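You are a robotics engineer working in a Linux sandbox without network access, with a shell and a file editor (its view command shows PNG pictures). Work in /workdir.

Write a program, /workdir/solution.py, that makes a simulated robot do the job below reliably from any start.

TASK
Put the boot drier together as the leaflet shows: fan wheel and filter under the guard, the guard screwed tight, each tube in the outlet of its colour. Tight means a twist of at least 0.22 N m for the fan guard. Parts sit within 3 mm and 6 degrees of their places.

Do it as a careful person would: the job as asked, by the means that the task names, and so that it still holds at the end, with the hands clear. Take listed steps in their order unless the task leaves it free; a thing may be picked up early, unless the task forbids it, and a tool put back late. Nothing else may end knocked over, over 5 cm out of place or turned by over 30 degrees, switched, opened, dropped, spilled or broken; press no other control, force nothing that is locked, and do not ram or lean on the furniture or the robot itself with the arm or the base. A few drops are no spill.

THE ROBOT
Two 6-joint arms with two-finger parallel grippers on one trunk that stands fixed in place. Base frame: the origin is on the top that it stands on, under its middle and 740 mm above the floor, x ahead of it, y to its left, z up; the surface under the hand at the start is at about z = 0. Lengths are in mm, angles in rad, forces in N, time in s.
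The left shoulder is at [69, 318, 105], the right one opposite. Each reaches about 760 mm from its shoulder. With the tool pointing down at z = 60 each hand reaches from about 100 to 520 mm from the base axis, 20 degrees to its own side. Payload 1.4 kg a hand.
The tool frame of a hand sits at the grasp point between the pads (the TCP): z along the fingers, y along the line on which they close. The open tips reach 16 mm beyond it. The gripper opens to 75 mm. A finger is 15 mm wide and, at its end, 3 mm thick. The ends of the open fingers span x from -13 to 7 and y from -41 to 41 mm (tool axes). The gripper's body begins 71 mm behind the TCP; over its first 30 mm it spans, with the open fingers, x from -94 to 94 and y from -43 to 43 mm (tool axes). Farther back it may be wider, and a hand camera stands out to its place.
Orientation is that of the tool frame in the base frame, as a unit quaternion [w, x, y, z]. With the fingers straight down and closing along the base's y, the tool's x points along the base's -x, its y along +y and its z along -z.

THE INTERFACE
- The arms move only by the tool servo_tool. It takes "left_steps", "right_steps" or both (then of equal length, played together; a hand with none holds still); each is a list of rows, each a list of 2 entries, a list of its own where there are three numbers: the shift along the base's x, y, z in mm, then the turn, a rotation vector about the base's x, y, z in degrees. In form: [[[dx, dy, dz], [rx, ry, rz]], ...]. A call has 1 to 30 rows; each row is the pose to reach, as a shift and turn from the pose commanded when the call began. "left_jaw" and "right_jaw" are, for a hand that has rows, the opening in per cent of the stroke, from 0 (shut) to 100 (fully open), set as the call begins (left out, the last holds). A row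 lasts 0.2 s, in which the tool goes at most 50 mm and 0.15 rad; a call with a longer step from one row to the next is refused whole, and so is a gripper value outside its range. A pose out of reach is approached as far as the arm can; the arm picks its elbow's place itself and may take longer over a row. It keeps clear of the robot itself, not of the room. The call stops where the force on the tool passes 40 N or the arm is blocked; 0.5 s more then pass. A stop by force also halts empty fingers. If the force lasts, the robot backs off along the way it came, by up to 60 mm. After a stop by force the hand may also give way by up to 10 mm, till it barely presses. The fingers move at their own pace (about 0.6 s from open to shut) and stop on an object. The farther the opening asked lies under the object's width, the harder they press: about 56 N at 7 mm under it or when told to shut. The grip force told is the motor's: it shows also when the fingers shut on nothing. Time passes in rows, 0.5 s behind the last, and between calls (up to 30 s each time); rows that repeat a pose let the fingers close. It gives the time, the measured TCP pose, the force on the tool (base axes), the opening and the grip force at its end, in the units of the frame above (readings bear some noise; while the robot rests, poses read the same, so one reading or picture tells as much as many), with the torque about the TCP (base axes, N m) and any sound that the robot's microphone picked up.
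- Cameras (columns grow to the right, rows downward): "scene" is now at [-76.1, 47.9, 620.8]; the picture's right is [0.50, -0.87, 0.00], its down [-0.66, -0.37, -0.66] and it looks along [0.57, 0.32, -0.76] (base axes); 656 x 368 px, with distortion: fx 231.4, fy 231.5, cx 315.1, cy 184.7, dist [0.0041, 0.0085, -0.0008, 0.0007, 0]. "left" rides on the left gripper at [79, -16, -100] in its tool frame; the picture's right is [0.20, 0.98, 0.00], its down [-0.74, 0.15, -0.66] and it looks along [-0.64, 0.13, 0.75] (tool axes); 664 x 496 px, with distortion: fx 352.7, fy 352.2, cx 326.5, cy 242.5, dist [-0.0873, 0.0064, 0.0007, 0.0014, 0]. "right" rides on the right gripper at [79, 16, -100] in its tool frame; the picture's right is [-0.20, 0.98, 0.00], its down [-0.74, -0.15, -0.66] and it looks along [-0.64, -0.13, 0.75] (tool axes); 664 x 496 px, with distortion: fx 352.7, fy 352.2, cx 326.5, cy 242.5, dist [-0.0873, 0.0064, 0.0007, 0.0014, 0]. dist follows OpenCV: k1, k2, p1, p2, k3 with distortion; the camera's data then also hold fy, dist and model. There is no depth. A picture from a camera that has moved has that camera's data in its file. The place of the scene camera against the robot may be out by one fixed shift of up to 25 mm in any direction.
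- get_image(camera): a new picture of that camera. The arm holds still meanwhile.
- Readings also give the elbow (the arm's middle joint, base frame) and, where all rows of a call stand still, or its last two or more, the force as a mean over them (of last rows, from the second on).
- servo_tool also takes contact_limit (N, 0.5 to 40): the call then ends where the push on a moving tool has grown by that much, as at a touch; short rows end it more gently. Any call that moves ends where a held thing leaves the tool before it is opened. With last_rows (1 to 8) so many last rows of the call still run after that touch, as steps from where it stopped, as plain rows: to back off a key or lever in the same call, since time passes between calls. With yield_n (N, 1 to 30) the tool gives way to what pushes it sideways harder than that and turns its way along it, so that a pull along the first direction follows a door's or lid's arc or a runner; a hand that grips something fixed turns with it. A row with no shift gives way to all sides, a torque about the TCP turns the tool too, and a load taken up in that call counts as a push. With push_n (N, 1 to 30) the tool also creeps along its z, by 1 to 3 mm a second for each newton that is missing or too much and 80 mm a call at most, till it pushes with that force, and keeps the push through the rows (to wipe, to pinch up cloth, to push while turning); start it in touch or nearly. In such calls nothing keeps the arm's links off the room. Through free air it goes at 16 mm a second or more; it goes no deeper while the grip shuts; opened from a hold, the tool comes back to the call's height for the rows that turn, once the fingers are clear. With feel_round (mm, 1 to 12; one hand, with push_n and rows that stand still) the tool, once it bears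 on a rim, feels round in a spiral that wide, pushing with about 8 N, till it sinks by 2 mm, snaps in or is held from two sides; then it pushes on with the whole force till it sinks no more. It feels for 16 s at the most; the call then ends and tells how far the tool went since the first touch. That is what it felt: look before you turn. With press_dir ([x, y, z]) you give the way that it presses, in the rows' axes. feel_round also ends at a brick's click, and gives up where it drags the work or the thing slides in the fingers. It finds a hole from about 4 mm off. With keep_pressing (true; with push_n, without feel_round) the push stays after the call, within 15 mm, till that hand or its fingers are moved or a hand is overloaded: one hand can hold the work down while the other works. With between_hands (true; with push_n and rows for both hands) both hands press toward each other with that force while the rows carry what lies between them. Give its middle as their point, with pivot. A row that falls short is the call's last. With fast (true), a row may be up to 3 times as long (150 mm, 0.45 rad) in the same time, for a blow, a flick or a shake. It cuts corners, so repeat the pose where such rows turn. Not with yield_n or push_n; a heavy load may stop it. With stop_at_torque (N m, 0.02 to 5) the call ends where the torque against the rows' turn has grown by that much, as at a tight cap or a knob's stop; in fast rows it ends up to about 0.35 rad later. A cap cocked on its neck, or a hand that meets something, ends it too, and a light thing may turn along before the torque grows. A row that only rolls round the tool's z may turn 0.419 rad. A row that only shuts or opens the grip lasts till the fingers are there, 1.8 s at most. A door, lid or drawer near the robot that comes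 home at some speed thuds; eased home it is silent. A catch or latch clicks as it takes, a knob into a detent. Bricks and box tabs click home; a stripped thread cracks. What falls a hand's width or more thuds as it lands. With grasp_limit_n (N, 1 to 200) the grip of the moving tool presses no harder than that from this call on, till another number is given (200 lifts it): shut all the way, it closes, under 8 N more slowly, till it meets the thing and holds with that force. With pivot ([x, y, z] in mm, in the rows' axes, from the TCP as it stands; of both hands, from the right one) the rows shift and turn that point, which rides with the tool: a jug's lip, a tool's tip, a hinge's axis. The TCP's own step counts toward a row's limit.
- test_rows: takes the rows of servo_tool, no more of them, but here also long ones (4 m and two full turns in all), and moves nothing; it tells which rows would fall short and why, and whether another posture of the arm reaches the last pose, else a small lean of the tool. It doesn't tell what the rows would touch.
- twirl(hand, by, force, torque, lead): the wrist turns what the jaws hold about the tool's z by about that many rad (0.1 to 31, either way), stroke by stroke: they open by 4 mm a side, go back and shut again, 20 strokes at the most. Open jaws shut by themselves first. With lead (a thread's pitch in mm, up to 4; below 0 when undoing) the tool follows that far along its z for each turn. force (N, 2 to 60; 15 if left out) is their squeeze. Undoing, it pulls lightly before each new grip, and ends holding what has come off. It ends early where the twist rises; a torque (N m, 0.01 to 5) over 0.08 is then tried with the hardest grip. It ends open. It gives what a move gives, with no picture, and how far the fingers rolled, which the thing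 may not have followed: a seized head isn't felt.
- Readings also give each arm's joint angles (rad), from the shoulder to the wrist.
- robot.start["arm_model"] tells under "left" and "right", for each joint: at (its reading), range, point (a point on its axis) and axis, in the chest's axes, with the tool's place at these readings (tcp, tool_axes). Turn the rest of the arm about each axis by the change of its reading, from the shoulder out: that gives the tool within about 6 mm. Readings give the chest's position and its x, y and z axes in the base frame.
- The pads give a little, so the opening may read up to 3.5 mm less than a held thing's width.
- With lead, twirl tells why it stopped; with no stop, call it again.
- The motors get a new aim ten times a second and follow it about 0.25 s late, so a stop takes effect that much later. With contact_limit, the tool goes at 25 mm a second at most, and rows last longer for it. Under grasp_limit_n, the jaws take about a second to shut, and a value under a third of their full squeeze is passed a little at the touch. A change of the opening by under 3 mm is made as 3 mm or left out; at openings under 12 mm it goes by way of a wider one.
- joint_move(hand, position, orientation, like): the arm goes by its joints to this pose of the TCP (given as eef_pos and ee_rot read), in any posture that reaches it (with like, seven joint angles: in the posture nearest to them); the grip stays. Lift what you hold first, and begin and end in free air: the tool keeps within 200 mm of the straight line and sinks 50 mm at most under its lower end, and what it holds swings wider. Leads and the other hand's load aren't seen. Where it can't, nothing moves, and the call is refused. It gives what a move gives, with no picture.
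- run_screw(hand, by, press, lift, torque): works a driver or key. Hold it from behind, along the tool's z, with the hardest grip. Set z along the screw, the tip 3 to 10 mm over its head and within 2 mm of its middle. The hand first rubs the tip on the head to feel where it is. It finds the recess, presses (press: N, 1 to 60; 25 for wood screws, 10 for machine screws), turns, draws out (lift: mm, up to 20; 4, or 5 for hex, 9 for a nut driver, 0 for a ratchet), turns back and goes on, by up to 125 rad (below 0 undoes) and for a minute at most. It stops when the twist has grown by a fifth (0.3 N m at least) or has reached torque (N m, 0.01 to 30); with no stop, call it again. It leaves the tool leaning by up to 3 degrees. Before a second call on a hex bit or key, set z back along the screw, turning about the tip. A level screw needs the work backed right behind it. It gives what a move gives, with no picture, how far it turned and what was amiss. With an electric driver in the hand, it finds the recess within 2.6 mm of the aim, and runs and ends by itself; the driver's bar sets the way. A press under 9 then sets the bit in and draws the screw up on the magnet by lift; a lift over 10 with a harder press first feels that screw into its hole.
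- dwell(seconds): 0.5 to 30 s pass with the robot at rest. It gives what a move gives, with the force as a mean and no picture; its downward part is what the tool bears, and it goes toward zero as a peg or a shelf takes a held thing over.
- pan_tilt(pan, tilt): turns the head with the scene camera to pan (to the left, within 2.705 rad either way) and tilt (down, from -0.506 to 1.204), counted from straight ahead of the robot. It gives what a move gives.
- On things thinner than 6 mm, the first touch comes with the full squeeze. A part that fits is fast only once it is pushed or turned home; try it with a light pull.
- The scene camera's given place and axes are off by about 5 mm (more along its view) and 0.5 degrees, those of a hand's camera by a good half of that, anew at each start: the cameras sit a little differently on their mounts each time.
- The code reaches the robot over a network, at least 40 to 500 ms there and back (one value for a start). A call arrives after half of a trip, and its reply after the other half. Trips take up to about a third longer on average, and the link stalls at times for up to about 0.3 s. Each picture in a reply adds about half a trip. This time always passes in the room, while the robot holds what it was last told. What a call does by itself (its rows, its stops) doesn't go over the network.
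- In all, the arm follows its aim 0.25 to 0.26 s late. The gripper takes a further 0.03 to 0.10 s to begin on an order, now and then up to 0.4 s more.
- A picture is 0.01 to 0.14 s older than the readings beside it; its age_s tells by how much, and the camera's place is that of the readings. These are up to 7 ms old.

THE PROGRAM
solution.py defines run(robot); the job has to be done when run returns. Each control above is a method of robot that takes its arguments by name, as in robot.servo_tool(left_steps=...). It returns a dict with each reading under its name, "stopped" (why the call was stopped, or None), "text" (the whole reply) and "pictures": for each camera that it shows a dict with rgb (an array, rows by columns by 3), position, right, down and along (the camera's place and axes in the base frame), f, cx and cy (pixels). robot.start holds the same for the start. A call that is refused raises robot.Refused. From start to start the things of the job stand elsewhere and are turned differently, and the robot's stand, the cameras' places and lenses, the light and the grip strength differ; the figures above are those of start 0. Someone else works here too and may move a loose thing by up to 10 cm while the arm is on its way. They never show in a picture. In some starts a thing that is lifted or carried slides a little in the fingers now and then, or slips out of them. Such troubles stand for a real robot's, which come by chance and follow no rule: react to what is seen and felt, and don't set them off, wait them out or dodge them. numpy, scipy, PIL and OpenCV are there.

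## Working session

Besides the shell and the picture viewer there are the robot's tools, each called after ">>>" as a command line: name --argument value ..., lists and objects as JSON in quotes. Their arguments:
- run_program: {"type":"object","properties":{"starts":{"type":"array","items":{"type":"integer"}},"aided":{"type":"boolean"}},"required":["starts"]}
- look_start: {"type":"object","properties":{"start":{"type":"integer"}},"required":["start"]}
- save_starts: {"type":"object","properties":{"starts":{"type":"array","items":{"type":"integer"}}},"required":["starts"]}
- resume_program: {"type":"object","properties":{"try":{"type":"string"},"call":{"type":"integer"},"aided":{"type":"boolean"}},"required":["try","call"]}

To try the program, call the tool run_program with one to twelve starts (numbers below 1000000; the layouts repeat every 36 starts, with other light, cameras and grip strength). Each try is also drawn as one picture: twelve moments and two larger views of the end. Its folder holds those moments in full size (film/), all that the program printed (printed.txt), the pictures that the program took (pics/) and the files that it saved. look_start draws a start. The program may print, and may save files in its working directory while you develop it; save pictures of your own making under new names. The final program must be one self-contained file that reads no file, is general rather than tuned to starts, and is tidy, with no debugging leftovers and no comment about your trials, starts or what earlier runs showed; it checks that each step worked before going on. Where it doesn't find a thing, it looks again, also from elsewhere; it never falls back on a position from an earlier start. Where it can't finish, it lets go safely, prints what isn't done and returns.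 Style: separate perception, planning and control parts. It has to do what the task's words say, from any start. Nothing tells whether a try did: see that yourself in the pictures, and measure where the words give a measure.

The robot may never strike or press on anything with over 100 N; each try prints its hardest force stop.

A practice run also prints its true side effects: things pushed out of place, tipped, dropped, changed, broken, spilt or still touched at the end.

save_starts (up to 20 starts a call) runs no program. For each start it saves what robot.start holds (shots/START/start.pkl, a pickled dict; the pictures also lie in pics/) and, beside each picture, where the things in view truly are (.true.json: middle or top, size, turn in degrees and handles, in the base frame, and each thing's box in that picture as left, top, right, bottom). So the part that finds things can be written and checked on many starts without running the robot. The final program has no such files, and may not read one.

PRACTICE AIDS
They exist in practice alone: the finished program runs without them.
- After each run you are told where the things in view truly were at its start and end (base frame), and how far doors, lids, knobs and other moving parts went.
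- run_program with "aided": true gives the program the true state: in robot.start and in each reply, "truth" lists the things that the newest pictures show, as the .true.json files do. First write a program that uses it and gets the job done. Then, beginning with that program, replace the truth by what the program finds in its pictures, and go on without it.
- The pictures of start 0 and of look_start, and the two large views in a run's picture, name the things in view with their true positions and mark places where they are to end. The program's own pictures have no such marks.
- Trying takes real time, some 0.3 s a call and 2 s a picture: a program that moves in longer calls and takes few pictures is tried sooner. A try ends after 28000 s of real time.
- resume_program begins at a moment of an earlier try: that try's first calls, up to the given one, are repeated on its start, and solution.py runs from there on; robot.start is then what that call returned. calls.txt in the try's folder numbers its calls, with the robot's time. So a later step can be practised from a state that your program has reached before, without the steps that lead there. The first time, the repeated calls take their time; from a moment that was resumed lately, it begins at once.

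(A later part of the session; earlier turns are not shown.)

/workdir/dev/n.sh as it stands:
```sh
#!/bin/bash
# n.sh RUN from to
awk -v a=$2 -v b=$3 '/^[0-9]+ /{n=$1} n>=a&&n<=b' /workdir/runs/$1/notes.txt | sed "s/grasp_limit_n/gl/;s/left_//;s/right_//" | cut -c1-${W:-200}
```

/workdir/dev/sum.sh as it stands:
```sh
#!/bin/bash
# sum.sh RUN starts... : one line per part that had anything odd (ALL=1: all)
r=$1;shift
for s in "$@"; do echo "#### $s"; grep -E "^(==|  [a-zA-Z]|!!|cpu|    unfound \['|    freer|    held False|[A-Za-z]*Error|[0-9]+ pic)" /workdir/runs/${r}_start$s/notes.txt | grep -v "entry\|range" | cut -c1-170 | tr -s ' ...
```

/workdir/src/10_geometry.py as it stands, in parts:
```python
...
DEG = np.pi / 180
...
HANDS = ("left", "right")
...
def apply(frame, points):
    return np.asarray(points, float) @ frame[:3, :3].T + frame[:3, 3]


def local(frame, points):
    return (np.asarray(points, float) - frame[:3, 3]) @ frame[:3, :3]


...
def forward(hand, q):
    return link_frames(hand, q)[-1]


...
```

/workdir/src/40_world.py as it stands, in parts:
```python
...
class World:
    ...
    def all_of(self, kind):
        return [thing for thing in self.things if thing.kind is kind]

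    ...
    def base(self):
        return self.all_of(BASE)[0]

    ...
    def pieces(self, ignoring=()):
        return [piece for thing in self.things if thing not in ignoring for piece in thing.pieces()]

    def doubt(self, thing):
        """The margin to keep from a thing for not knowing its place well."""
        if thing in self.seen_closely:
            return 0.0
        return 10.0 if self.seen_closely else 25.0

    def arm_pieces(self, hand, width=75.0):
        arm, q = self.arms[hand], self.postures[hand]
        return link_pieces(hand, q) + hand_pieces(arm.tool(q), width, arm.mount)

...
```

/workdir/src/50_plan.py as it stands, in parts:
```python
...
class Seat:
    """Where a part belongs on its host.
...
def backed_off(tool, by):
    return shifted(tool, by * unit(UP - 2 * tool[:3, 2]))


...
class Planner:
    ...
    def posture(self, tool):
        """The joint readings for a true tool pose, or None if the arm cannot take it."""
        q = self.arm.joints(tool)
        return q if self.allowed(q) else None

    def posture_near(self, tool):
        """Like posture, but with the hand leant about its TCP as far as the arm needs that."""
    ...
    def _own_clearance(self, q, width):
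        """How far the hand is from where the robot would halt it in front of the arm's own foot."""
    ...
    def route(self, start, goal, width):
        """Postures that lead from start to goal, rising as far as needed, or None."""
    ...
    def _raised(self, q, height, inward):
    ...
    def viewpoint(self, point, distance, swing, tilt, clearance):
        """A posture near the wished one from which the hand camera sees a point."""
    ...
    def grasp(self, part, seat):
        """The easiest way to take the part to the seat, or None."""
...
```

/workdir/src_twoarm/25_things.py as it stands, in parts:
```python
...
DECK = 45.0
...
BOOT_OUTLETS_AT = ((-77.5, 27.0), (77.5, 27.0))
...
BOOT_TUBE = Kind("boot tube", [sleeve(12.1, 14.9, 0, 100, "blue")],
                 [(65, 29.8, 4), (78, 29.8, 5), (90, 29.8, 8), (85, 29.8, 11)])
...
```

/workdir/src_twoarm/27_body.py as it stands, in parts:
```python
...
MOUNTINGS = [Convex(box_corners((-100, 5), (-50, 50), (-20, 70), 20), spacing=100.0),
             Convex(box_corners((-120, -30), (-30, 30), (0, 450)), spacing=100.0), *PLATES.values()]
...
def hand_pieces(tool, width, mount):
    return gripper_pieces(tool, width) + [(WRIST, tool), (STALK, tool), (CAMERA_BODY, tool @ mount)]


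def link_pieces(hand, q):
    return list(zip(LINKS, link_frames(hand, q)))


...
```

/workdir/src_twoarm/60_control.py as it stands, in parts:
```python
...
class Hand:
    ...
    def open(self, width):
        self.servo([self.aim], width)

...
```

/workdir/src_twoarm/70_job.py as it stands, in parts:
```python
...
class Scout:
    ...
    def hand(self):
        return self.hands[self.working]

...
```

>>> run_program --starts '[34,1021,22,8,24,25,11,18,21,76]' --aided true

```text
start 34: the program ran to its end; ended at 262 s after 80 calls; force stops 0; side effects: none; picture: runs/035_start34/film.png
truly, at the start (base frame, mm): fan wheel middle [484.0, -336.0, 10.0], turned 113.0 degrees; air filter middle [354.0, -259.0, 6.0], turned 142.0 degrees; charcoal pot middle [497.0, -424.0, 15.0], turned 121.0 degrees; charcoal pot middle [389.0, -168.0, 15.0], turned 155.0 degrees; glove tube middle [570.0, -618.0, 45.0], turned 149.0 degrees; glove nozzle middle [244.0, -49.0, 42.0], turned 100.0 degrees; boot tube middle [528.0, -686.0, 60.0], turned 149.0 degrees; boot nozzle middle [166.0, -63.0, 37.0], turned 100.0 degrees; boot tube middle [468.0, -650.0, 60.0], turned 149.0 degrees; boot nozzle middle [153.0, 6.0, 37.0], turned 100.0 degrees; glove tube middle [510.0, -581.0, 45.0], turned 149.0 degrees; glove nozzle middle [232.0, 20.0, 42.0], turned 100.0 degrees; fan guard middle [459.0, -245.0, 10.0], turned 136.0 degrees; leaflet middle [105.0, -603.0, 133.0], turned 139.0 degrees; blower base middle [304.0, -361.0, 35.0], turned 135.0 degrees; tube board middle [519.0, -634.0, 11.0], turned 149.0 degrees
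truly, at the end (base frame, mm): fan wheel middle [484.0, -336.0, 10.0], turned 113.0 degrees; air filter middle [354.0, -259.0, 6.0], turned 142.0 degrees; charcoal pot middle [497.0, -424.0, 15.0], turned 121.0 degrees; charcoal pot middle [389.0, -168.0, 15.0], turned 155.0 degrees; glove tube middle [570.0, -618.0, 45.0], turned 149.0 degrees; glove nozzle middle [244.0, -49.0, 42.0], turned 100.0 degrees; boot tube middle [528.0, -686.0, 60.0], turned 149.0 degrees; boot nozzle middle [166.0, -63.0, 37.0], turned 100.0 degrees; boot tube middle [468.0, -650.0, 60.0], turned 149.0 degrees; boot nozzle middle [153.0, 6.0, 37.0], turned 100.0 degrees; glove tube middle [510.0, -581.0, 45.0], turned 149.0 degrees; glove nozzle middle [232.0, 20.0, 42.0], turned 100.0 degrees; fan guard middle [459.0, -245.0, 10.0], turned 136.0 degrees; blower base middle [304.0, -361.0, 35.0], turned 135.0 degrees; nozzle holder middle [199.0, -22.0, 11.0], turned 100.0 degrees; leaflet middle [105.0, -603.0, 133.0], turned 139.0 degrees
Stopped because the hand camera does not find the blower base. Not done: fan wheel, air filter, fan guard, charcoal pot, charcoal pot, glove tube, glove tube, boot tube, boot tube, glove nozzle, glove nozzle, boot nozzle, boot nozzle, tightening the guard.
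calls 81 mishaps {'hand camera does not find the blower base': 7}

start 1021: the program ran to its end; ended at 890 s after 463 calls; force stops 0; side effects: none; picture: runs/035_start1021/film.png
truly, at the start (base frame, mm): fan wheel middle [402.0, 382.0, 10.0], turned -159.0 degrees; air filter middle [370.0, 280.0, 6.0], turned -131.0 degrees; charcoal pot middle [567.0, 403.0, 15.0], turned -146.0 degrees; charcoal pot middle [296.0, 307.0, 15.0], turned -163.0 degrees; glove tube middle [774.0, 444.0, 45.0], turned -155.0 degrees; glove nozzle middle [148.0, 81.0, 42.0], turned -123.0 degrees; boot tube middle [808.0, 371.0, 60.0], turned -155.0 degrees; boot nozzle middle [215.0, 37.0, 37.0], turned -123.0 degrees; boot tube middle [744.0, 342.0, 60.0], turned -155.0 degrees; boot nozzle middle [176.0, -21.0, 37.0], turned -123.0 degrees; glove tube middle [710.0, 414.0, 45.0], turned -155.0 degrees; glove nozzle middle [109.0, 23.0, 42.0], turned -123.0 degrees; fan guard middle [293.0, 217.0, 10.0], turned -128.0 degrees; nozzle holder middle [162.0, 30.0, 11.0], turned -123.0 degrees; leaflet middle [701.0, 31.0, 133.0], turned -137.0 degrees
truly, at the end (base frame, mm): air filter middle [467.0, 198.0, 72.0], turned -145.0 degrees; charcoal pot middle [367.0, 145.0, 60.0], turned 175.0 degrees; charcoal pot middle [519.0, 298.0, 60.0], turned -163.0 degrees; glove tube middle [385.0, 81.0, 80.0], turned 154.0 degrees; glove nozzle middle [385.0, 82.0, 135.0], turned -84.0 degrees; boot tube middle [430.0, 126.0, 95.0], turned 179.0 degrees; boot nozzle middle [430.0, 126.0, 160.0], turned -86.0 degrees; boot tube middle [539.0, 234.0, 95.0], turned -147.0 degrees; boot nozzle middle [539.0, 234.0, 160.0], turned -45.0 degrees; glove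 tube middle [584.0, 279.0, 80.0], turned -170.0 degrees; glove nozzle middle [584.0, 279.0, 135.0], turned -35.0 degrees; fan guard middle [467.0, 198.0, 71.0], turned -135.0 degrees; blower base middle [467.0, 198.0, 35.0], turned -135.0 degrees; nozzle holder middle [162.0, 30.0, 11.0], turned -123.0 degrees; leaflet middle [701.0, 31.0, 133.0], turned -137.0 degrees
calls 464 mishaps {}

start 22: the program ran to its end; ended at 895 s after 432 calls; force stops 0; side effects: none; picture: runs/035_start22/film.png
truly, at the start (base frame, mm): fan wheel middle [346.0, 403.0, 10.0], turned -108.0 degrees; air filter middle [356.0, 308.0, 6.0], turned -138.0 degrees; charcoal pot middle [460.0, 415.0, 15.0], turned -117.0 degrees; charcoal pot middle [301.0, 238.0, 15.0], turned -127.0 degrees; glove tube middle [745.0, 476.0, 45.0], turned -152.0 degrees; glove nozzle middle [107.0, 149.0, 42.0], turned -131.0 degrees; boot tube middle [782.0, 405.0, 60.0], turned -152.0 degrees; boot nozzle middle [166.0, 96.0, 37.0], turned -131.0 degrees; boot tube middle [720.0, 372.0, 60.0], turned -152.0 degrees; boot nozzle middle [120.0, 43.0, 37.0], turned -131.0 degrees; glove tube middle [683.0, 443.0, 45.0], turned -152.0 degrees; glove nozzle middle [60.0, 96.0, 42.0], turned -131.0 degrees; fan guard middle [256.0, 297.0, 10.0], turned -136.0 degrees; leaflet middle [567.0, 39.0, 133.0], turned -131.0 degrees
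truly, at the end (base frame, mm): air filter middle [432.0, 233.0, 72.0], turned -126.0 degrees; charcoal pot middle [484.0, 333.0, 60.0], turned -128.0 degrees; charcoal pot middle [331.0, 180.0, 60.0], turned -127.0 degrees; glove tube middle [350.0, 116.0, 80.0], turned 117.0 degrees; glove nozzle middle [351.0, 116.0, 135.0], turned -125.0 degrees; boot tube middle [395.0, 160.0, 95.0], turned 153.0 degrees; boot nozzle middle [396.0, 160.0, 160.0], turned -95.0 degrees; boot tube middle [504.0, 270.0, 95.0], turned -145.0 degrees; boot nozzle middle [503.0, 270.0, 160.0], turned -45.0 degrees; glove tube middle [549.0, 314.0, 80.0], turned -157.0 degrees; glove nozzle middle [549.0, 314.0, 135.0], turned -95.0 degrees; fan guard middle [431.0, 233.0, 71.0], turned -159.0 degrees; blower base middle [431.0, 233.0, 35.0], turned -135.0 degrees; leaflet middle [567.0, 39.0, 133.0], turned -131.0 degrees; nozzle holder middle [113.0, 96.0, 11.0], turned -131.0 degrees
calls 433 mishaps {}

start 8: the program ran to its end; ended at 608 s after 287 calls; force stops 0; side effects: none; picture: runs/035_start8/film.png
truly, at the start (base frame, mm): fan wheel middle [399.0, 393.0, 10.0], turned -126.0 degrees; air filter middle [345.0, 326.0, 6.0], turned -131.0 degrees; charcoal pot middle [486.0, 465.0, 15.0], turned -138.0 degrees; charcoal pot middle [193.0, 239.0, 15.0], turned -147.0 degrees; glove tube middle [703.0, 441.0, 45.0], turned -113.0 degrees; glove nozzle middle [155.0, 74.0, 42.0], turned -124.0 degrees; boot tube middle [777.0, 410.0, 60.0], turned -113.0 degrees; boot nozzle middle [221.0, 30.0, 37.0], turned -124.0 degrees; boot tube middle [750.0, 345.0, 60.0], turned -113.0 degrees; boot nozzle middle [182.0, -29.0, 37.0], turned -124.0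 degrees; glove tube middle [676.0, 376.0, 45.0], turned -113.0 degrees; glove nozzle middle [116.0, 16.0, 42.0], turned -124.0 degrees; fan guard middle [295.0, 257.0, 10.0], turned -131.0 degrees; blower base middle [431.0, 233.0, 35.0], turned -135.0 degrees; leaflet middle [539.0, -65.0, 133.0], turned -149.0 degrees; tube board middle [727.0, 393.0, 11.0], turned -113.0 degrees
truly, at the end (base frame, mm): air filter middle [432.0, 234.0, 72.0], turned -147.0 degrees; charcoal pot middle [484.0, 333.0, 60.0], turned -155.0 degrees; charcoal pot middle [332.0, 180.0, 60.0], turned -165.0 degrees; glove tube middle [351.0, 116.0, 80.0], turned -155.0 degrees; glove nozzle middle [155.0, 74.0, 42.0], turned -124.0 degrees; boot tube middle [777.0, 410.0, 60.0], turned -113.0 degrees; boot nozzle middle [221.0, 30.0, 37.0], turned -124.0 degrees; boot tube middle [750.0, 345.0, 60.0], turned -113.0 degrees; boot nozzle middle [182.0, -29.0, 37.0], turned -124.0 degrees; glove tube middle [549.0, 314.0, 80.0], turned -103.0 degrees; glove nozzle middle [116.0, 16.0, 42.0], turned -124.0 degrees; fan guard middle [432.0, 233.0, 71.0], turned -120.0 degrees; leaflet middle [539.0, -65.0, 133.0], turned -149.0 degrees; blower base middle [432.0, 233.0, 35.0], turned -135.0 degrees; nozzle holder middle [169.0, 23.0, 11.0], turned -124.0 degrees
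Stopped because the arm finds no free way. Not done: boot tube, boot tube, glove nozzle, glove nozzle, boot nozzle, boot nozzle.
calls 288 mishaps {'arm finds no free way': 7}

start 24: the program ran to its end; ended at 954 s after 435 calls; force stops 0; side effects: none; picture: runs/035_start24/film.png
truly, at the start (base frame, mm): fan wheel middle [388.0, 403.0, 10.0], turned -162.0 degrees; air filter middle [348.0, 301.0, 6.0], turned -138.0 degrees; charcoal pot middle [480.0, 459.0, 15.0], turned -112.0 degrees; charcoal pot middle [263.0, 106.0, 15.0], turned -119.0 degrees; glove nozzle middle [128.0, 181.0, 42.0], turned -147.0 degrees; boot tube middle [769.0, 383.0, 60.0], turned -150.0 degrees; boot nozzle middle [172.0, 114.0, 37.0], turned -147.0 degrees; boot tube middle [708.0, 349.0, 60.0], turned -150.0 degrees; boot nozzle middle [113.0, 76.0, 37.0], turned -147.0 degrees; glove tube middle [668.0, 418.0, 45.0], turned -150.0 degrees; glove nozzle middle [70.0, 143.0, 42.0], turned -147.0 degrees; fan guard middle [242.0, 286.0, 10.0], turned -134.0 degrees; blower base middle [431.0, 233.0, 35.0], turned -135.0 degrees; leaflet middle [495.0, -10.0, 133.0], turned -146.0 degrees; nozzle holder middle [121.0, 129.0, 11.0], turned -147.0 degrees; tube board middle [719.0, 401.0, 11.0], turned -150.0 degrees
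truly, at the end (base frame, mm): air filter middle [432.0, 233.0, 72.0], turned -126.0 degrees; charcoal pot middle [485.0, 333.0, 60.0], turned -121.0 degrees; charcoal pot middle [332.0, 181.0, 60.0], turned -91.0 degrees; glove tube middle [351.0, 116.0, 80.0], turned 144.0 degrees; glove nozzle middle [351.0, 116.0, 135.0], turned -45.0 degrees; boot tube middle [396.0, 161.0, 95.0], turned 165.0 degrees; boot nozzle middle [396.0, 161.0, 160.0], turned -115.0 degrees; boot tube middle [505.0, 270.0, 95.0], turned -125.0 degrees; boot nozzle middle [505.0, 270.0, 160.0], turned -35.0 degrees; glove tube middle [550.0, 314.0, 80.0], turned -135.0 degrees; glove nozzle middle [550.0, 314.0, 135.0], turned 23.0 degrees; fan guard middle [431.0, 233.0, 71.0], turned -171.0 degrees; leaflet middle [495.0, -10.0, 133.0], turned -146.0 degrees; blower base middle [431.0, 233.0, 35.0], turned -135.0 degrees; nozzle holder middle [120.0, 129.0, 11.0], turned -147.0 degrees
calls 436 mishaps {}

start 25: the program ran to its end; ended at 940 s after 494 calls; force stops 0; side effects: none; picture: runs/035_start25/film.png
truly, at the start (base frame, mm): fan wheel middle [222.0, -203.0, 10.0], turned -66.0 degrees; air filter middle [321.0, -293.0, 6.0], turned -34.0 degrees; charcoal pot middle [267.0, -38.0, 15.0], turned -38.0 degrees; charcoal pot middle [483.0, -425.0, 15.0], turned -66.0 degrees; glove tube middle [156.0, 70.0, 45.0], turned -35.0 degrees; glove nozzle middle [648.0, -388.0, 42.0], turned -47.0 degrees; boot tube middle [201.0, 136.0, 60.0], turned -35.0 degrees; boot nozzle middle [706.0, -334.0, 37.0], turned -47.0 degrees; boot tube middle [259.0, 96.0, 60.0], turned -35.0 degrees; boot nozzle middle [754.0, -386.0, 37.0], turned -47.0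 degrees; glove tube middle [213.0, 30.0, 45.0], turned -35.0 degrees; glove nozzle middle [695.0, -440.0, 42.0], turned -47.0 degrees; fan guard middle [365.0, -362.0, 10.0], turned -47.0 degrees; blower base middle [403.0, -205.0, 35.0], turned -45.0 degrees; tube board middle [207.0, 83.0, 11.0], turned -35.0 degrees; leaflet middle [600.0, 69.0, 133.0], turned -42.0 degrees
truly, at the end (base frame, mm): air filter middle [404.0, -205.0, 72.0], turned -46.0 degrees; charcoal pot middle [304.0, -153.0, 60.0], turned -55.0 degrees; charcoal pot middle [456.0, -304.0, 60.0], turned -42.0 degrees; glove tube middle [520.0, -286.0, 80.0], turned -102.0 degrees; glove nozzle middle [323.0, -87.0, 135.0], turned -4.0 degrees; boot tube middle [477.0, -242.0, 95.0], turned -85.0 degrees; boot nozzle middle [368.0, -132.0, 160.0], turned -44.0 degrees; boot tube middle [368.0, -132.0, 95.0], turned -76.0 degrees; boot nozzle middle [477.0, -242.0, 160.0], turned -34.0 degrees; glove tube middle [323.0, -87.0, 80.0], turned -56.0 degrees; glove nozzle middle [520.0, -286.0, 135.0], turned -34.0 degrees; fan guard middle [403.0, -205.0, 71.0], turned -32.0 degrees; tube board middle [208.0, 83.0, 11.0], turned -35.0 degrees; leaflet middle [600.0, 69.0, 133.0], turned -42.0 degrees; blower base middle [403.0, -205.0, 35.0], turned -45.0 degrees
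calls 495 mishaps {'air filter is not where it was': 1, 'boot tube stays on the rim': 1}

start 11: the program ran to its end; ended at 710 s after 432 calls; force stops 0; side effects: none; picture: runs/035_start11/film.png
truly, at the start (base frame, mm): fan wheel middle [421.0, 422.0, 10.0], turned -131.0 degrees; air filter middle [327.0, 341.0, 6.0], turned -156.0 degrees; charcoal pot middle [578.0, 418.0, 15.0], turned -130.0 degrees; charcoal pot middle [210.0, 151.0, 15.0], turned -157.0 degrees; glove tube middle [720.0, 473.0, 45.0], turned -135.0 degrees; glove nozzle middle [231.0, 59.0, 42.0], turned -121.0 degrees; boot tube middle [776.0, 416.0, 60.0], turned -135.0 degrees; boot nozzle middle [299.0, 18.0, 37.0], turned -121.0 degrees; boot tube middle [726.0, 367.0, 60.0], turned -135.0 degrees; boot nozzle middle [263.0, -42.0, 37.0], turned -121.0 degrees; glove tube middle [670.0, 424.0, 45.0], turned -135.0 degrees; glove nozzle middle [194.0, -1.0, 42.0], turned -121.0 degrees; fan guard middle [263.0, 247.0, 10.0], turned -149.0 degrees; nozzle holder middle [247.0, 8.0, 11.0], turned -121.0 degrees; leaflet middle [656.0, 42.0, 133.0], turned -124.0 degrees
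truly, at the end (base frame, mm): air filter middle [432.0, 234.0, 72.0], turned -180.0 degrees; charcoal pot middle [331.0, 181.0, 60.0], turned -170.0 degrees; charcoal pot middle [484.0, 333.0, 60.0], turned -106.0 degrees; glove tube middle [350.0, 116.0, 80.0], turned -172.0 degrees; glove nozzle middle [350.0, 117.0, 135.0], turned -95.0 degrees; boot tube middle [395.0, 161.0, 95.0], turned 174.0 degrees; boot nozzle middle [503.0, 270.0, 160.0], turned -55.0 degrees; boot tube middle [504.0, 270.0, 95.0], turned -125.0 degrees; boot nozzle middle [395.0, 161.0, 160.0], turned -85.0 degrees; glove tube middle [548.0, 313.0, 80.0], turned -138.0 degrees; glove nozzle middle [549.0, 314.0, 135.0], turned -46.0 degrees; fan guard middle [431.0, 233.0, 71.0], turned -157.0 degrees; blower base middle [431.0, 233.0, 35.0], turned -135.0 degrees; nozzle holder middle [247.0, 9.0, 11.0], turned -121.0 degrees; leaflet middle [656.0, 42.0, 133.0], turned -124.0 degrees
calls 433 mishaps {}

start 18: the program ran to its end; ended at 980 s after 478 calls; force stops 0; side effects: none; picture: runs/035_start18/film.png
truly, at the start (base frame, mm): fan wheel middle [321.0, 386.0, 10.0], turned -122.0 degrees; air filter middle [342.0, 295.0, 6.0], turned -133.0 degrees; charcoal pot middle [429.0, 442.0, 15.0], turned -131.0 degrees; charcoal pot middle [254.0, 196.0, 15.0], turned -130.0 degrees; glove tube middle [525.0, 587.0, 45.0], turned -107.0 degrees; glove nozzle middle [111.0, 178.0, 42.0], turned -141.0 degrees; boot tube middle [602.0, 563.0, 60.0], turned -107.0 degrees; boot nozzle middle [162.0, 116.0, 37.0], turned -141.0 degrees; boot nozzle middle [107.0, 72.0, 37.0], turned -141.0 degrees; glove tube middle [505.0, 520.0, 45.0], turned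 -107.0 degrees; glove nozzle middle [57.0, 134.0, 42.0], turned -141.0 degrees; fan guard middle [238.0, 285.0, 10.0], turned -157.0 degrees; blower base middle [431.0, 233.0, 35.0], turned -135.0 degrees; tube board middle [553.0, 542.0, 11.0], turned -107.0 degrees; leaflet middle [610.0, 9.0, 133.0], turned -155.0 degrees; nozzle holder middle [109.0, 125.0, 11.0], turned -141.0 degrees
truly, at the end (base frame, mm): air filter middle [432.0, 233.0, 72.0], turned -137.0 degrees; charcoal pot middle [484.0, 333.0, 60.0], turned -148.0 degrees; charcoal pot middle [332.0, 181.0, 60.0], turned -125.0 degrees; glove tube middle [350.0, 115.0, 80.0], turned -171.0 degrees; glove nozzle middle [350.0, 115.0, 135.0], turned 176.0 degrees; boot tube middle [395.0, 161.0, 95.0], turned -156.0 degrees; boot nozzle middle [395.0, 161.0, 160.0], turned -115.0 degrees; boot tube middle [505.0, 269.0, 95.0], turned -135.0 degrees; boot nozzle middle [505.0, 269.0, 160.0], turned -45.0 degrees; glove tube middle [549.0, 313.0, 80.0], turned -128.0 degrees; glove nozzle middle [549.0, 313.0, 135.0], turned -125.0 degrees; fan guard middle [431.0, 233.0, 71.0], turned 170.0 degrees; blower base middle [431.0, 233.0, 35.0], turned -135.0 degrees; leaflet middle [610.0, 9.0, 133.0], turned -155.0 degrees; nozzle holder middle [109.0, 125.0, 11.0], turned -141.0 degrees
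calls 479 mishaps {'arm stops short of the glove nozzle': 1, 've was refused: row 7 steps farther than a row': 1, 'glove nozzle stays on the rim': 1}

start 21: the program ran to its end; ended at 729 s after 441 calls; force stops 0; side effects: none; picture: runs/035_start21/film.png
truly, at the start (base frame, mm): fan wheel middle [528.0, -293.0, 10.0], turned 140.0 degrees; air filter middle [481.0, -199.0, 6.0], turned 155.0 degrees; charcoal pot middle [611.0, -225.0, 15.0], turned 162.0 degrees; charcoal pot middle [383.0, -68.0, 15.0], turned 137.0 degrees; glove nozzle middle [226.0, -36.0, 42.0], turned 148.0 degrees; boot tube middle [594.0, -597.0, 60.0], turned 159.0 degrees; boot nozzle middle [183.0, -104.0, 37.0], turned 148.0 degrees; boot tube middle [528.0, -572.0, 60.0], turned 159.0 degrees; boot nozzle middle [124.0, -66.0, 37.0], turned 148.0 degrees; glove nozzle middle [167.0, 1.0, 42.0], turned 148.0 degrees; fan guard middle [437.0, -101.0, 10.0], turned 130.0 degrees; blower base middle [375.0, -290.0, 35.0], turned 135.0 degrees; leaflet middle [253.0, -561.0, 133.0], turned 137.0 degrees; tube board middle [575.0, -547.0, 11.0], turned 159.0 degrees; nozzle holder middle [175.0, -51.0, 11.0], turned 148.0 degrees
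truly, at the end (base frame, mm): charcoal pot middle [322.0, -190.0, 60.0], turned 177.0 degrees; charcoal pot middle [474.0, -343.0, 60.0], turned 95.0 degrees; glove tube middle [257.0, -209.0, 80.0], turned -76.0 degrees; glove nozzle middle [455.0, -408.0, 135.0], turned 75.0 degrees; boot tube middle [302.0, -254.0, 95.0], turned -85.0 degrees; boot nozzle middle [302.0, -253.0, 160.0], turned 105.0 degrees; boot tube middle [410.0, -363.0, 95.0], turned -175.0 degrees; boot nozzle middle [411.0, -363.0, 160.0], turned 44.0 degrees; glove tube middle [455.0, -407.0, 80.0], turned 170.0 degrees; glove nozzle middle [256.0, -209.0, 135.0], turned 95.0 degrees; fan guard middle [375.0, -290.0, 71.0], turned 90.0 degrees; blower base middle [375.0, -290.0, 35.0], turned 135.0 degrees; leaflet middle [253.0, -561.0, 133.0], turned 137.0 degrees; nozzle holder middle [175.0, -52.0, 11.0], turned 148.0 degrees
calls 442 mishaps {}

start 76: the program ran to its end; ended at 792 s after 433 calls; force stops 0; side effects: none; picture: runs/035_start76/film.png
truly, at the start (base frame, mm): fan wheel middle [234.0, -161.0, 10.0], turned -55.0 degrees; air filter middle [284.0, -245.0, 6.0], turned -67.0 degrees; charcoal pot middle [156.0, -149.0, 15.0], turned -27.0 degrees; charcoal pot middle [310.0, -362.0, 15.0], turned -11.0 degrees; glove tube middle [162.0, 68.0, 45.0], turned -42.0 degrees; glove nozzle middle [633.0, -332.0, 42.0], turned -61.0 degrees; boot tube middle [215.0, 128.0, 60.0], turned -42.0 degrees; boot nozzle middle [704.0, -294.0, 37.0], turned -61.0 degrees; boot tube middle [267.0, 81.0, 60.0], turned -42.0 degrees; boot nozzle middle [737.0, -355.0, 37.0], turned -61.0 degrees; glove tube middle [214.0, 22.0, 45.0], turned -42.0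 degrees; glove nozzle middle [667.0, -393.0, 42.0], turned -61.0 degrees; fan guard middle [357.0, -294.0, 10.0], turned -50.0 degrees; blower base middle [403.0, -134.0, 35.0], turned -45.0 degrees; tube board middle [215.0, 75.0, 11.0], turned -42.0 degrees; nozzle holder middle [685.0, -344.0, 11.0], turned -61.0 degrees
truly, at the end (base frame, mm): air filter middle [403.0, -134.0, 72.0], turned -51.0 degrees; charcoal pot middle [456.0, -234.0, 60.0], turned -61.0 degrees; charcoal pot middle [303.0, -81.0, 60.0], turned 52.0 degrees; glove tube middle [323.0, -16.0, 80.0], turned -77.0 degrees; glove nozzle middle [323.0, -16.0, 135.0], turned -13.0 degrees; boot tube middle [368.0, -61.0, 95.0], turned -73.0 degrees; boot nozzle middle [368.0, -61.0, 160.0], turned -25.0 degrees; boot tube middle [477.0, -170.0, 95.0], turned -86.0 degrees; boot nozzle middle [477.0, -170.0, 160.0], turned -25.0 degrees; glove tube middle [521.0, -215.0, 80.0], turned -92.0 degrees; glove nozzle middle [521.0, -214.0, 135.0], turned -34.0 degrees; fan guard middle [403.0, -134.0, 71.0], turned -34.0 degrees; tube board middle [214.0, 75.0, 11.0], turned -42.0 degrees; blower base middle [403.0, -134.0, 35.0], turned -45.0 degrees; leaflet middle [557.0, 82.0, 133.0], turned -55.0 degrees
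calls 434 mishaps {}
```

```bash
cd /workdir; dev/n.sh 035_start34 0 12 | cut -c1-170; dev/n.sh 035_start8 262 275 | cut -c1-170; dev/sum.sh 035 25 18 | cut -c1-420; cat dev/replay.py
```

```text
1 servo 10r [  0.   -0.  220.6]  t 3.20 p [159.4, -541.7, 338.4] F [-1.1, -0.3, -4.4] Tz 0.03 w 75.00 g 0.00 
2 servo 11r [21.8 -7.4 -5.4] {'jaw': 100.0} t 6.10 p [180.6, -549.9, 333.9] F [0.1, 1.7, -1.5] Tz 0.00 w 75.00 g 0.20 
4 pic scene
5 servo 25r [ 55.8 597.   17.6] {'jaw': 100.0} t 13.20 p [238.5, 46.8, 351.2] F [0.0, -3.4, -3.9] Tz 0.00 w 75.00 g 0.10 
7 pic scene
    unfound []
  bearings shift[-13.1 -15.3] blba[0. 0.]0 le[-8. 14.]-1 tubo[-3.  6.]-1 noho[-0. -1.]0
9 pic scene
11 pic scene
  resurvey 0.28 0.28 [-2.1 -0.8  0. ]
!! MISHAP the hand camera does not find the blower base
12 servo 1r [ 0.8 -0.1 -0. ]  t 46.90 p [238.2, 46.9, 351.9] F [0.5, 1.0, 1.2] Tz 0.01 w 75.00 g 0.00 
262 pic left
    slack 1 [0.94, 1.0]
    held True [-1.2 -0.4  1.6] [-0.2 -1.8 -0.4]
    cam [-0.1  0.2 -0.1] [-0.   0.1 -0. ] botu:1.8 botu:1.8
263 servo 25r [-346.5 -328.2   39.7]  t 520.20 p [354.5, 115.0, 124.1] F [-1.7, 1.4, -1.3] Tz -0.07 w 29.00 g 34.60 
265 pic left
    slack 1 [0.97, 1.0]
    held True [ 0.1 -0.2 -0.2] [0.8 0.3 0.2]
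    cam [ 0.  -0.4  0.2] [-0.2  0.4 -0.1] blba:1.8 fagu:1.7 chpo:1.8
  entry 8.00 [-0.7 -0.   0.7] 24.98
266 servo 22r [ -9.9   6.8 -25.4]  t 528.40 p [351.4, 118.1, 110.5] F [3.0, -1.9, 2.6] Tz 0.04 w 29.00 g 34.90 
  sw 10.88
267 servo 12r [ 4.4 -3.  -6.5]  t 531.70 p [351.0, 117.0, 99.1] F [-0.8, 0.5, -1.0] Tz -0.01 w 29.00 g 35.20 
  pr -0.46 T[ 0.6 -2.3  0.3] 0
268 servo 1r [0. 0. 0.] {'jaw': 58.67} t 533.10 p [350.7, 117.0, 99.0] F [0.3, 0.3, 0.0] Tz -0.02 w 43.90 g 0.00 
269 servo 5r [-12.5   9.2  28.4]  t 535.10 p [336.1, 127.5, 122.5] F [3.2, -2.0, 1.4] Tz 0.04 w 43.90 g 0.00 
270 servo 9r [ 0.6 -7.5 18.7] {'jaw': 100.0} t 538.00 p [336.7, 119.5, 141.8] F [-4.4, 3.1, -3.0] Tz 0.03 w 75.10 g 0.10 
272 pic left
    cam [0.1 0.  0.3] [-0.   0.1  0. ] blba:2.1 fagu:1.6 chpo:1.7 gltu:1.7
  placed [ 0.2 -0.2  1.3] 0.21 T[ 0.5 -2.3  0.3] 0
== boot tube cost 1.05 tilt 65.00 h 66.69
!! MISHAP the arm finds no free way
273 servo 1r [-0.  -0.2  0. ]  t 548.80 p [337.0, 119.4, 142.0] F [-1.3, 1.0, -0.5] Tz 0.00 w 75.10 g 0.00 
274 servo 1r [0. 0. 0.] {'jaw': 100.0} t 549.90 p [337.0, 119.4, 142.0] F [-0.8, 0.6, -0.1] Tz -0.01 w 75.10 g 0.00 
== boot tube cost 1.05 tilt 65.00 h 66.69
!! MISHAP the arm finds no free way
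275 servo 1r [ 0.1 -0.2  0.1]  t 558.50 p [336.8, 119.4, 142.2] F [-1.0, 0.6, -1.8] Tz 0.00 w 75.10 g 0.10 
#### 25
 bearings shift[1.6 -1.2] blba[0. 0.]-0 le[2. 1.]1 tubo[0. 1.]0 noho[-2. 1.]-5;
@51== air filter cost 1.39 tilt 15.00 h 20.61;@54!! MISHAP the air filter is not where it was; found [245. -233.3 0.2] [0. 0. 1.];
@68== air filter cost 1.33 tilt 5.00 h 20.96; sw 0.31; pr 0.64 T0.1 0;@91 freer True 3.21 3.42; placed [0.2 0.1 0.1] 0.34 T0.1 0;
@93== fan guard cost 1.24 tilt 10.00 h 18.39; sw 3.33; pr 3.36 T3.6 0; pr 3.25 T3.6 0; placed [0.1 0.2 0.9] 0.76 T0.6 0; wound 12.96 [0.42, 0.43, 0.59, 0.6] 0.12; tightened True [-0.1 -0.1 -8.1] 1.38 T-5.4 0;
@198== charcoal pot cost 0.79 tilt 20.00 h 30.58;@213 freer True 1.25 1.94; sw 4.11; pr 0.42 T0.2 1; placed [-0.1 0.6 0.1] 0.45 T0.2 0;
@223== charcoal pot cost 0.81 tilt 20.00 h 30.58;@239 freer True 1.56 1.99;@241 freer False 1.51 1.97; sw 1.79; pr 2.13 T1.2 1; placed [0.4 0.4 0.5] 0.58 T0.2 0;
@324== boot tube cost 0.05 tilt 20.00 h 68.76;@342 held False [0. 0. 0.] [0. 0. 0.]; sw 18.69; STIRRED 18.73 T18.2 8;@342!! MISHAP the boot tube stays on the rim;
#### 18
 bearings shift[2. 2.1] blba[0. 0.]0 le[-20. -16.]3 tubo[-2. 1.]0 noho[0. -2.]1;
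@72== fan guard cost 1.39 tilt 10.00 h 18.39; sw 3.85; pr 4.26 T3.7 1; pr 3.25 T2.7 1; placed [-0.3 0.2 0.8] 0.40 T0.7 0; wound 12.91 [0.09, 0.2, 0.85, 0.8] 0.13; tightened True [-0.1 -0. -5.1] 0.80 T-5.2 0;
@173== charcoal pot cost 0.78 tilt 20.00 h 30.58;@180 freer True 1.86 2.34; sw 0.71; pr 0.61 T0.3 1; placed [-0.7 -0.3 0.8] 1.00 T0.3 0;
@350== glove nozzle cost 1.62 tilt 15.00 h 42.76;@357!! MISHAP the arm stops short of the glove nozzle;
@357== glove nozzle cost 1.67 tilt 20.00 h 42.58;@357!! MISHAP a move was refused: row 7 steps farther than a row can; nothing moved;
@357== glove nozzle cost 1.67 tilt 20.00 h 42.58; sw 16.08; STIRRED 15.67 T15.3 0;@391!! MISHAP the glove nozzle stays on the rim; sw 9.01; pr -0.04 T-0.  0; placed [1.3 0.6 -0.1] 0.81 T-0.1 0;
"""replay.py RUN [calls to draw...]: re-runs a try's program (or, with 'new', the current one) on its recorded replies."""
import sys,glob,pickle,cv2,numpy as np
d=glob.glob(f'/workdir/runs/{sys.argv[1]}*')[0];args=sys.argv[2:]
src=open('/workdir/solution.py' if 'new' in args else d+'/solution.py').read()
want=[int(a) for a in args if a.isdigit()]
exec(compile(src,'solution.py','exec'));_KEEP=True
LOG=pickle.load(open(d+'/log.pkl','rb'))
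PICS={c:sorted(glob.glob(f'{d}/pics/*_{c}.png'),key=lambda f:int(f.split('/')[-1].split('_')[0])) for c in('left','right','scene')}
class Over(BaseException): pass
class Fake:
    class Refused(Exception): pass
    def __init__(s): s.n=0;s.start=s.fill(0)
    def fill(s,n):
        r=dict(LOG[n][2])
        if 'refused' in r: raise s.Refused(r['refused'])
        r['pictures']={c:dict(p,rgb=cv2.imread(PICS[c].pop(0))[...,::-1].copy()) for c,p in r['pictures'].items()};return r
    def __getattr__(s,name):
        def call(**kw):
            s.n+=1
            _SHOTS[:]=[x for x in _SHOTS if x[0] in want]
            if s.n>=len(LOG) or (want and s.n>max(want)): raise Over
            if LOG[s.n][0]!=name: print('diverged at',s.n,name,LOG[s.n][0]);raise Over
            return s.fill(s.n)
        return call
_ai=Assembly.__init__
def _a(s,r):
    global A;A=s;_ai(s,r)
Assembly.__init__=_a
try: run(Fake())
except Over: pass
if 'notes' in args: print('\n'.join(n[:250] for n in _NOTES[-14:]))
ims=[]
for n,v,pcs in _SHOTS:
    if n in want:
        k=1.25;im=cv2.resize((255*(v.rgb/255.)**.65).astype(np.uint8),None,fx=k,fy=k,interpolation=cv2.INTER_CUBIC)
        for u in (Outline(v,v.frame,pcs,pcs).pixels+.5)*k-.5: cv2.circle(im,tuple(np.round(u*8).astype(int).tolist()),5,(255,0,255),-1,cv2.LINE_AA,3)
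        im=im[::-1,::-1][100:,60:-60].copy();cv2.putText(im,str(n),(5,25),0,.8,(0,255,0),2);ims.append(im)
if ims:
    c=min(len(ims),2 if len(ims)<5 else 3)
    while len(ims)%c: ims.append(ims[0]*0)
    cv2.imwrite('/workdir/pics/a.png',np.vstack([np.hstack(ims[i:i+c]) for i in range(0,len(ims),c)])[...,::-1])
if 'zoom' in args:
    ims=[]
    for n,v,pcs in _SHOTS:
        if n in want:
            c=v.project(apply(v.frame@inverse(A.fitter.hand.arm.mount),(0,0,20)));S=640;k=S/190;M=np.array([[k,0,S/2-k*c[0]],[0,k,S/2-k*c[1]]])
            im=cv2.warpAffine((255*(v.rgb/255.)**.65).astype(np.uint8),M,(S,S),flags=cv2.INTER_CUBIC)
            for u in Outline(v,v.frame,pcs,pcs).pixels@M[:,:2].T+M[:,2]: cv2.circle(im,tuple(np.round(u*8).astype(int).tolist()),9,(0,255,255),-1,cv2.LINE_AA,3)
            im=im[::-1,::-1].copy();cv2.putText(im,str(n),(5,25),0,.8,(0,255,0),2);ims.append(im)
    c=min(3,len(ims))
    while len(ims)%c: ims.append(ims[0]*0)
    cv2.imwrite('/workdir/pics/a.png',np.vstack([np.hstack(ims[i:i+c]) for i in range(0,len(ims),c)])[...,::-1])
if 'cams' in args:
    for n,v,pcs in _SHOTS:
        if n in want:
            d=difference(v.frame,v.told);h=A.fitter.hand.name;q=np.delete(LOG[n-1][2][h+'_joint angles'],2)
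            print(n,v.told[:3,3],d[:3],d[3:]/DEG,np.array2string(q,precision=2),np.array2string(solve_joints(h,v.told@inverse(A.fitter.hand.arm.told_mount)),precision=2))
    print(np.array2string(A.fitter.hand.arm.errors.reshape(5,6),precision=3))
if 'part' in args:
    ims=[]
    for n,v,pcs in _SHOTS:
        if n in want:
            sol,fr=pcs[-1];c=v.project(apply(fr,sol.middle+UP*8));S=700;k=S/(sol.extent*4.6);M=np.array([[k,0,S*.3-k*c[0]],[0,k,S/2-k*c[1]]])
            im=cv2.warpAffine((255*(v.rgb/255.)**.65).astype(np.uint8),M,(int(S*.6),S),flags=cv2.INTER_CUBIC)
            for u in Outline(v,v.frame,pcs,pcs).pixels@M[:,:2].T+M[:,2]: cv2.circle(im,tuple(np.round(u*8).astype(int).tolist()),9,(255,0,255),-1,cv2.LINE_AA,3)
            im=im[::-1,::-1].copy();cv2.putText(im,str(n),(5,25),0,.8,(0,255,0),2);ims.append(im)
    cv2.imwrite('/workdir/pics/a.png',np.hstack(ims)[...,::-1])
```

```bash
cd /workdir/dev; cat > why.py <<'E'
def why(P,q,width=75.0):
    """what limits the clearance"""
    tool=P.arm.tool(q);pcs=hand_pieces(tool,width,P.arm.mount)+link_pieces(P.hand,q)[1:]
    names='palm tip tip root root wrist stalk camera upper fore wristlink'.split();best=[]
    for nm,(s,f) in zip(names,pcs):
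        pts=apply(f,s.cloud);best.append((pts[:,2].min(),nm,'table'))
        for t in [*P.world.things,*P.world.lost]:
            best.append((min(o.distance(local(g,pts)).min() for o,g in t.pieces())-P.world.doubt(t),nm,t.kind.name))
        best.append((min(o.distance(local(g,pts)).min() for o,g in P.world.arm_pieces(HANDS[1-HANDS.index(P.hand)]))-20,nm,'other arm'))
        best.append((min(o.distance(pts).min() for o in MOUNTINGS)-5,nm,'mount'))
    best.append((4*P._own_clearance(q,width),'own',''))
    d,a,b=min(best);return f'{d:.1f} {a}/{b}'
E
cat > t.py <<'E'
import sys;sys.argv=['','035_start34','8'];exec(open('replay.py').read());exec(open('why.py').read())
F=A.fitter;P=F.planner;w=A.world
print(F.hand.q,why(P,F.hand.q))
for along,distance,swing,tilt in F.BASE_VIEWS:
    pt=apply(w.base.frame,(along,-20,DECK))
    for c in(20,-50):
        q=P.viewpoint(pt,distance,swing*DEG,tilt*DEG,c)
        print(c,q,q is not None and (why(P,q),bool(P.route(F.hand.q,q,75.))))
E
python t.py;cat > t.py <<'E'
import sys;sys.argv=['','035_start8','272'];exec(open('replay.py').read());exec(open('why.py').read())
F=A.fitter;P=F.planner;w=A.world
print(F.hand.q,why(P,F.hand.q))
seat=Seat(BOOT_TUBE,w.base,BOOT_OUTLETS_AT[0],65,64,45,8*DEG)
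for p in w.all_of(BOOT_TUBE):
    g=P.grasp(p,seat);q=P.posture_near(backed_off(g.tool,40));print(g.cost,g.tool[:3,3],P.posture(g.tool),why(P,P.posture(g.tool),48),q,why(P,q),why(P,q,48),P.route(F.hand.q,q,75.))
    top=max(forward(P.hand,x)[2,3] for x in(q,F.hand.q))
    for inw,rise in((0,80),(70,80),(150,170)):
        R=[F.hand.q,P._raised(F.hand.q,top+rise,inw),P._raised(q,top+rise,inw),q]
        print(inw,rise,[[why(P,a+s*(b-a)) for s in(.15,.5,.85)] for a,b in zip(R,R[1:])])
    break
E
python t.py
```

```text
calls 9 mishaps {}
[ 1.1  0.2  0.7  1.4 -0.   0. ] 13.8 upper/blower base
20 None False
-50 [ 0.  -0.4  1.9  1.4  0.2  0.6] ('20.1 upper/blower base', True)
20 None False
-50 [-0.5 -0.2  1.9  1.3 -0.2 -0.7] ('9.8 upper/blower base', True)
20 None False
-50 [ 0.  -0.3  1.9  1.5  0.1  0.8] ('17.4 upper/blower base', True)
20 None False
-50 [-0.2 -0.4  2.1  1.2  0.   0.1] ('15.4 upper/blower base', True)
20 None False
-50 [ 0.1 -0.3  2.2  1.2 -0.  -0.4] ('4.7 tip/blower base', True)
20 None False
-50 [-0.4  0.3  1.6  1.2  0.   0.4] ('4.7 tip/blower base', False)
calls 273 mishaps {'arm finds no free way': 1}
[-0.6  0.3  1.4  1.4  0.   0.1] 21.2 tip/glove tube
2.1111521631360435 [770.9 412.1 102.1] [ 0.2  1.1  0.8 -0.1  0.2  0.1] 9.3 tip/boot tube [ 0.2  0.9  1.1 -0.1  0.3  0.2] 13.0 tip/boot tube 22.0 tip/boot tube [array([-0.6,  0.3,  1.4,  1.4,  0. ,  0.1]), array([-0.6,  0.4,  1. ,  1.5,  0. ,  0.1]), array([0.2, 0.8, 0.9, 0.2, 0.3, 0.2]), array([ 0.2,  0.9,  1.1, -0.1,  0.3,  0.2])]
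0 80 [['28.2 tip/glove tube', '52.4 tip/glove tube', '53.4 upper/mount'], ['52.7 upper/mount', '51.8 upper/mount', '40.2 camera/glove tube'], ['51.8 upper/mount', '51.4 upper/mount', '23.7 tip/boot tube']]
70 80 [['30.2 tip/glove tube', '55.6 upper/mount', '56.9 upper/mount'], ['56.3 upper/mount', '54.1 upper/mount', '52.5 upper/mount'], ['49.9 camera/glove tube', '47.4 camera/glove tube', '25.1 tip/boot tube']]
150 170 [['42.5 tip/glove tube', '56.2 upper/mount', '58.1 upper/mount'], ['58.4 upper/mount', '57.1 upper/mount', '56.0 upper/mount'], ['54.0 upper/mount', '51.9 upper/mount', '42.6 tip/boot tube']]
```

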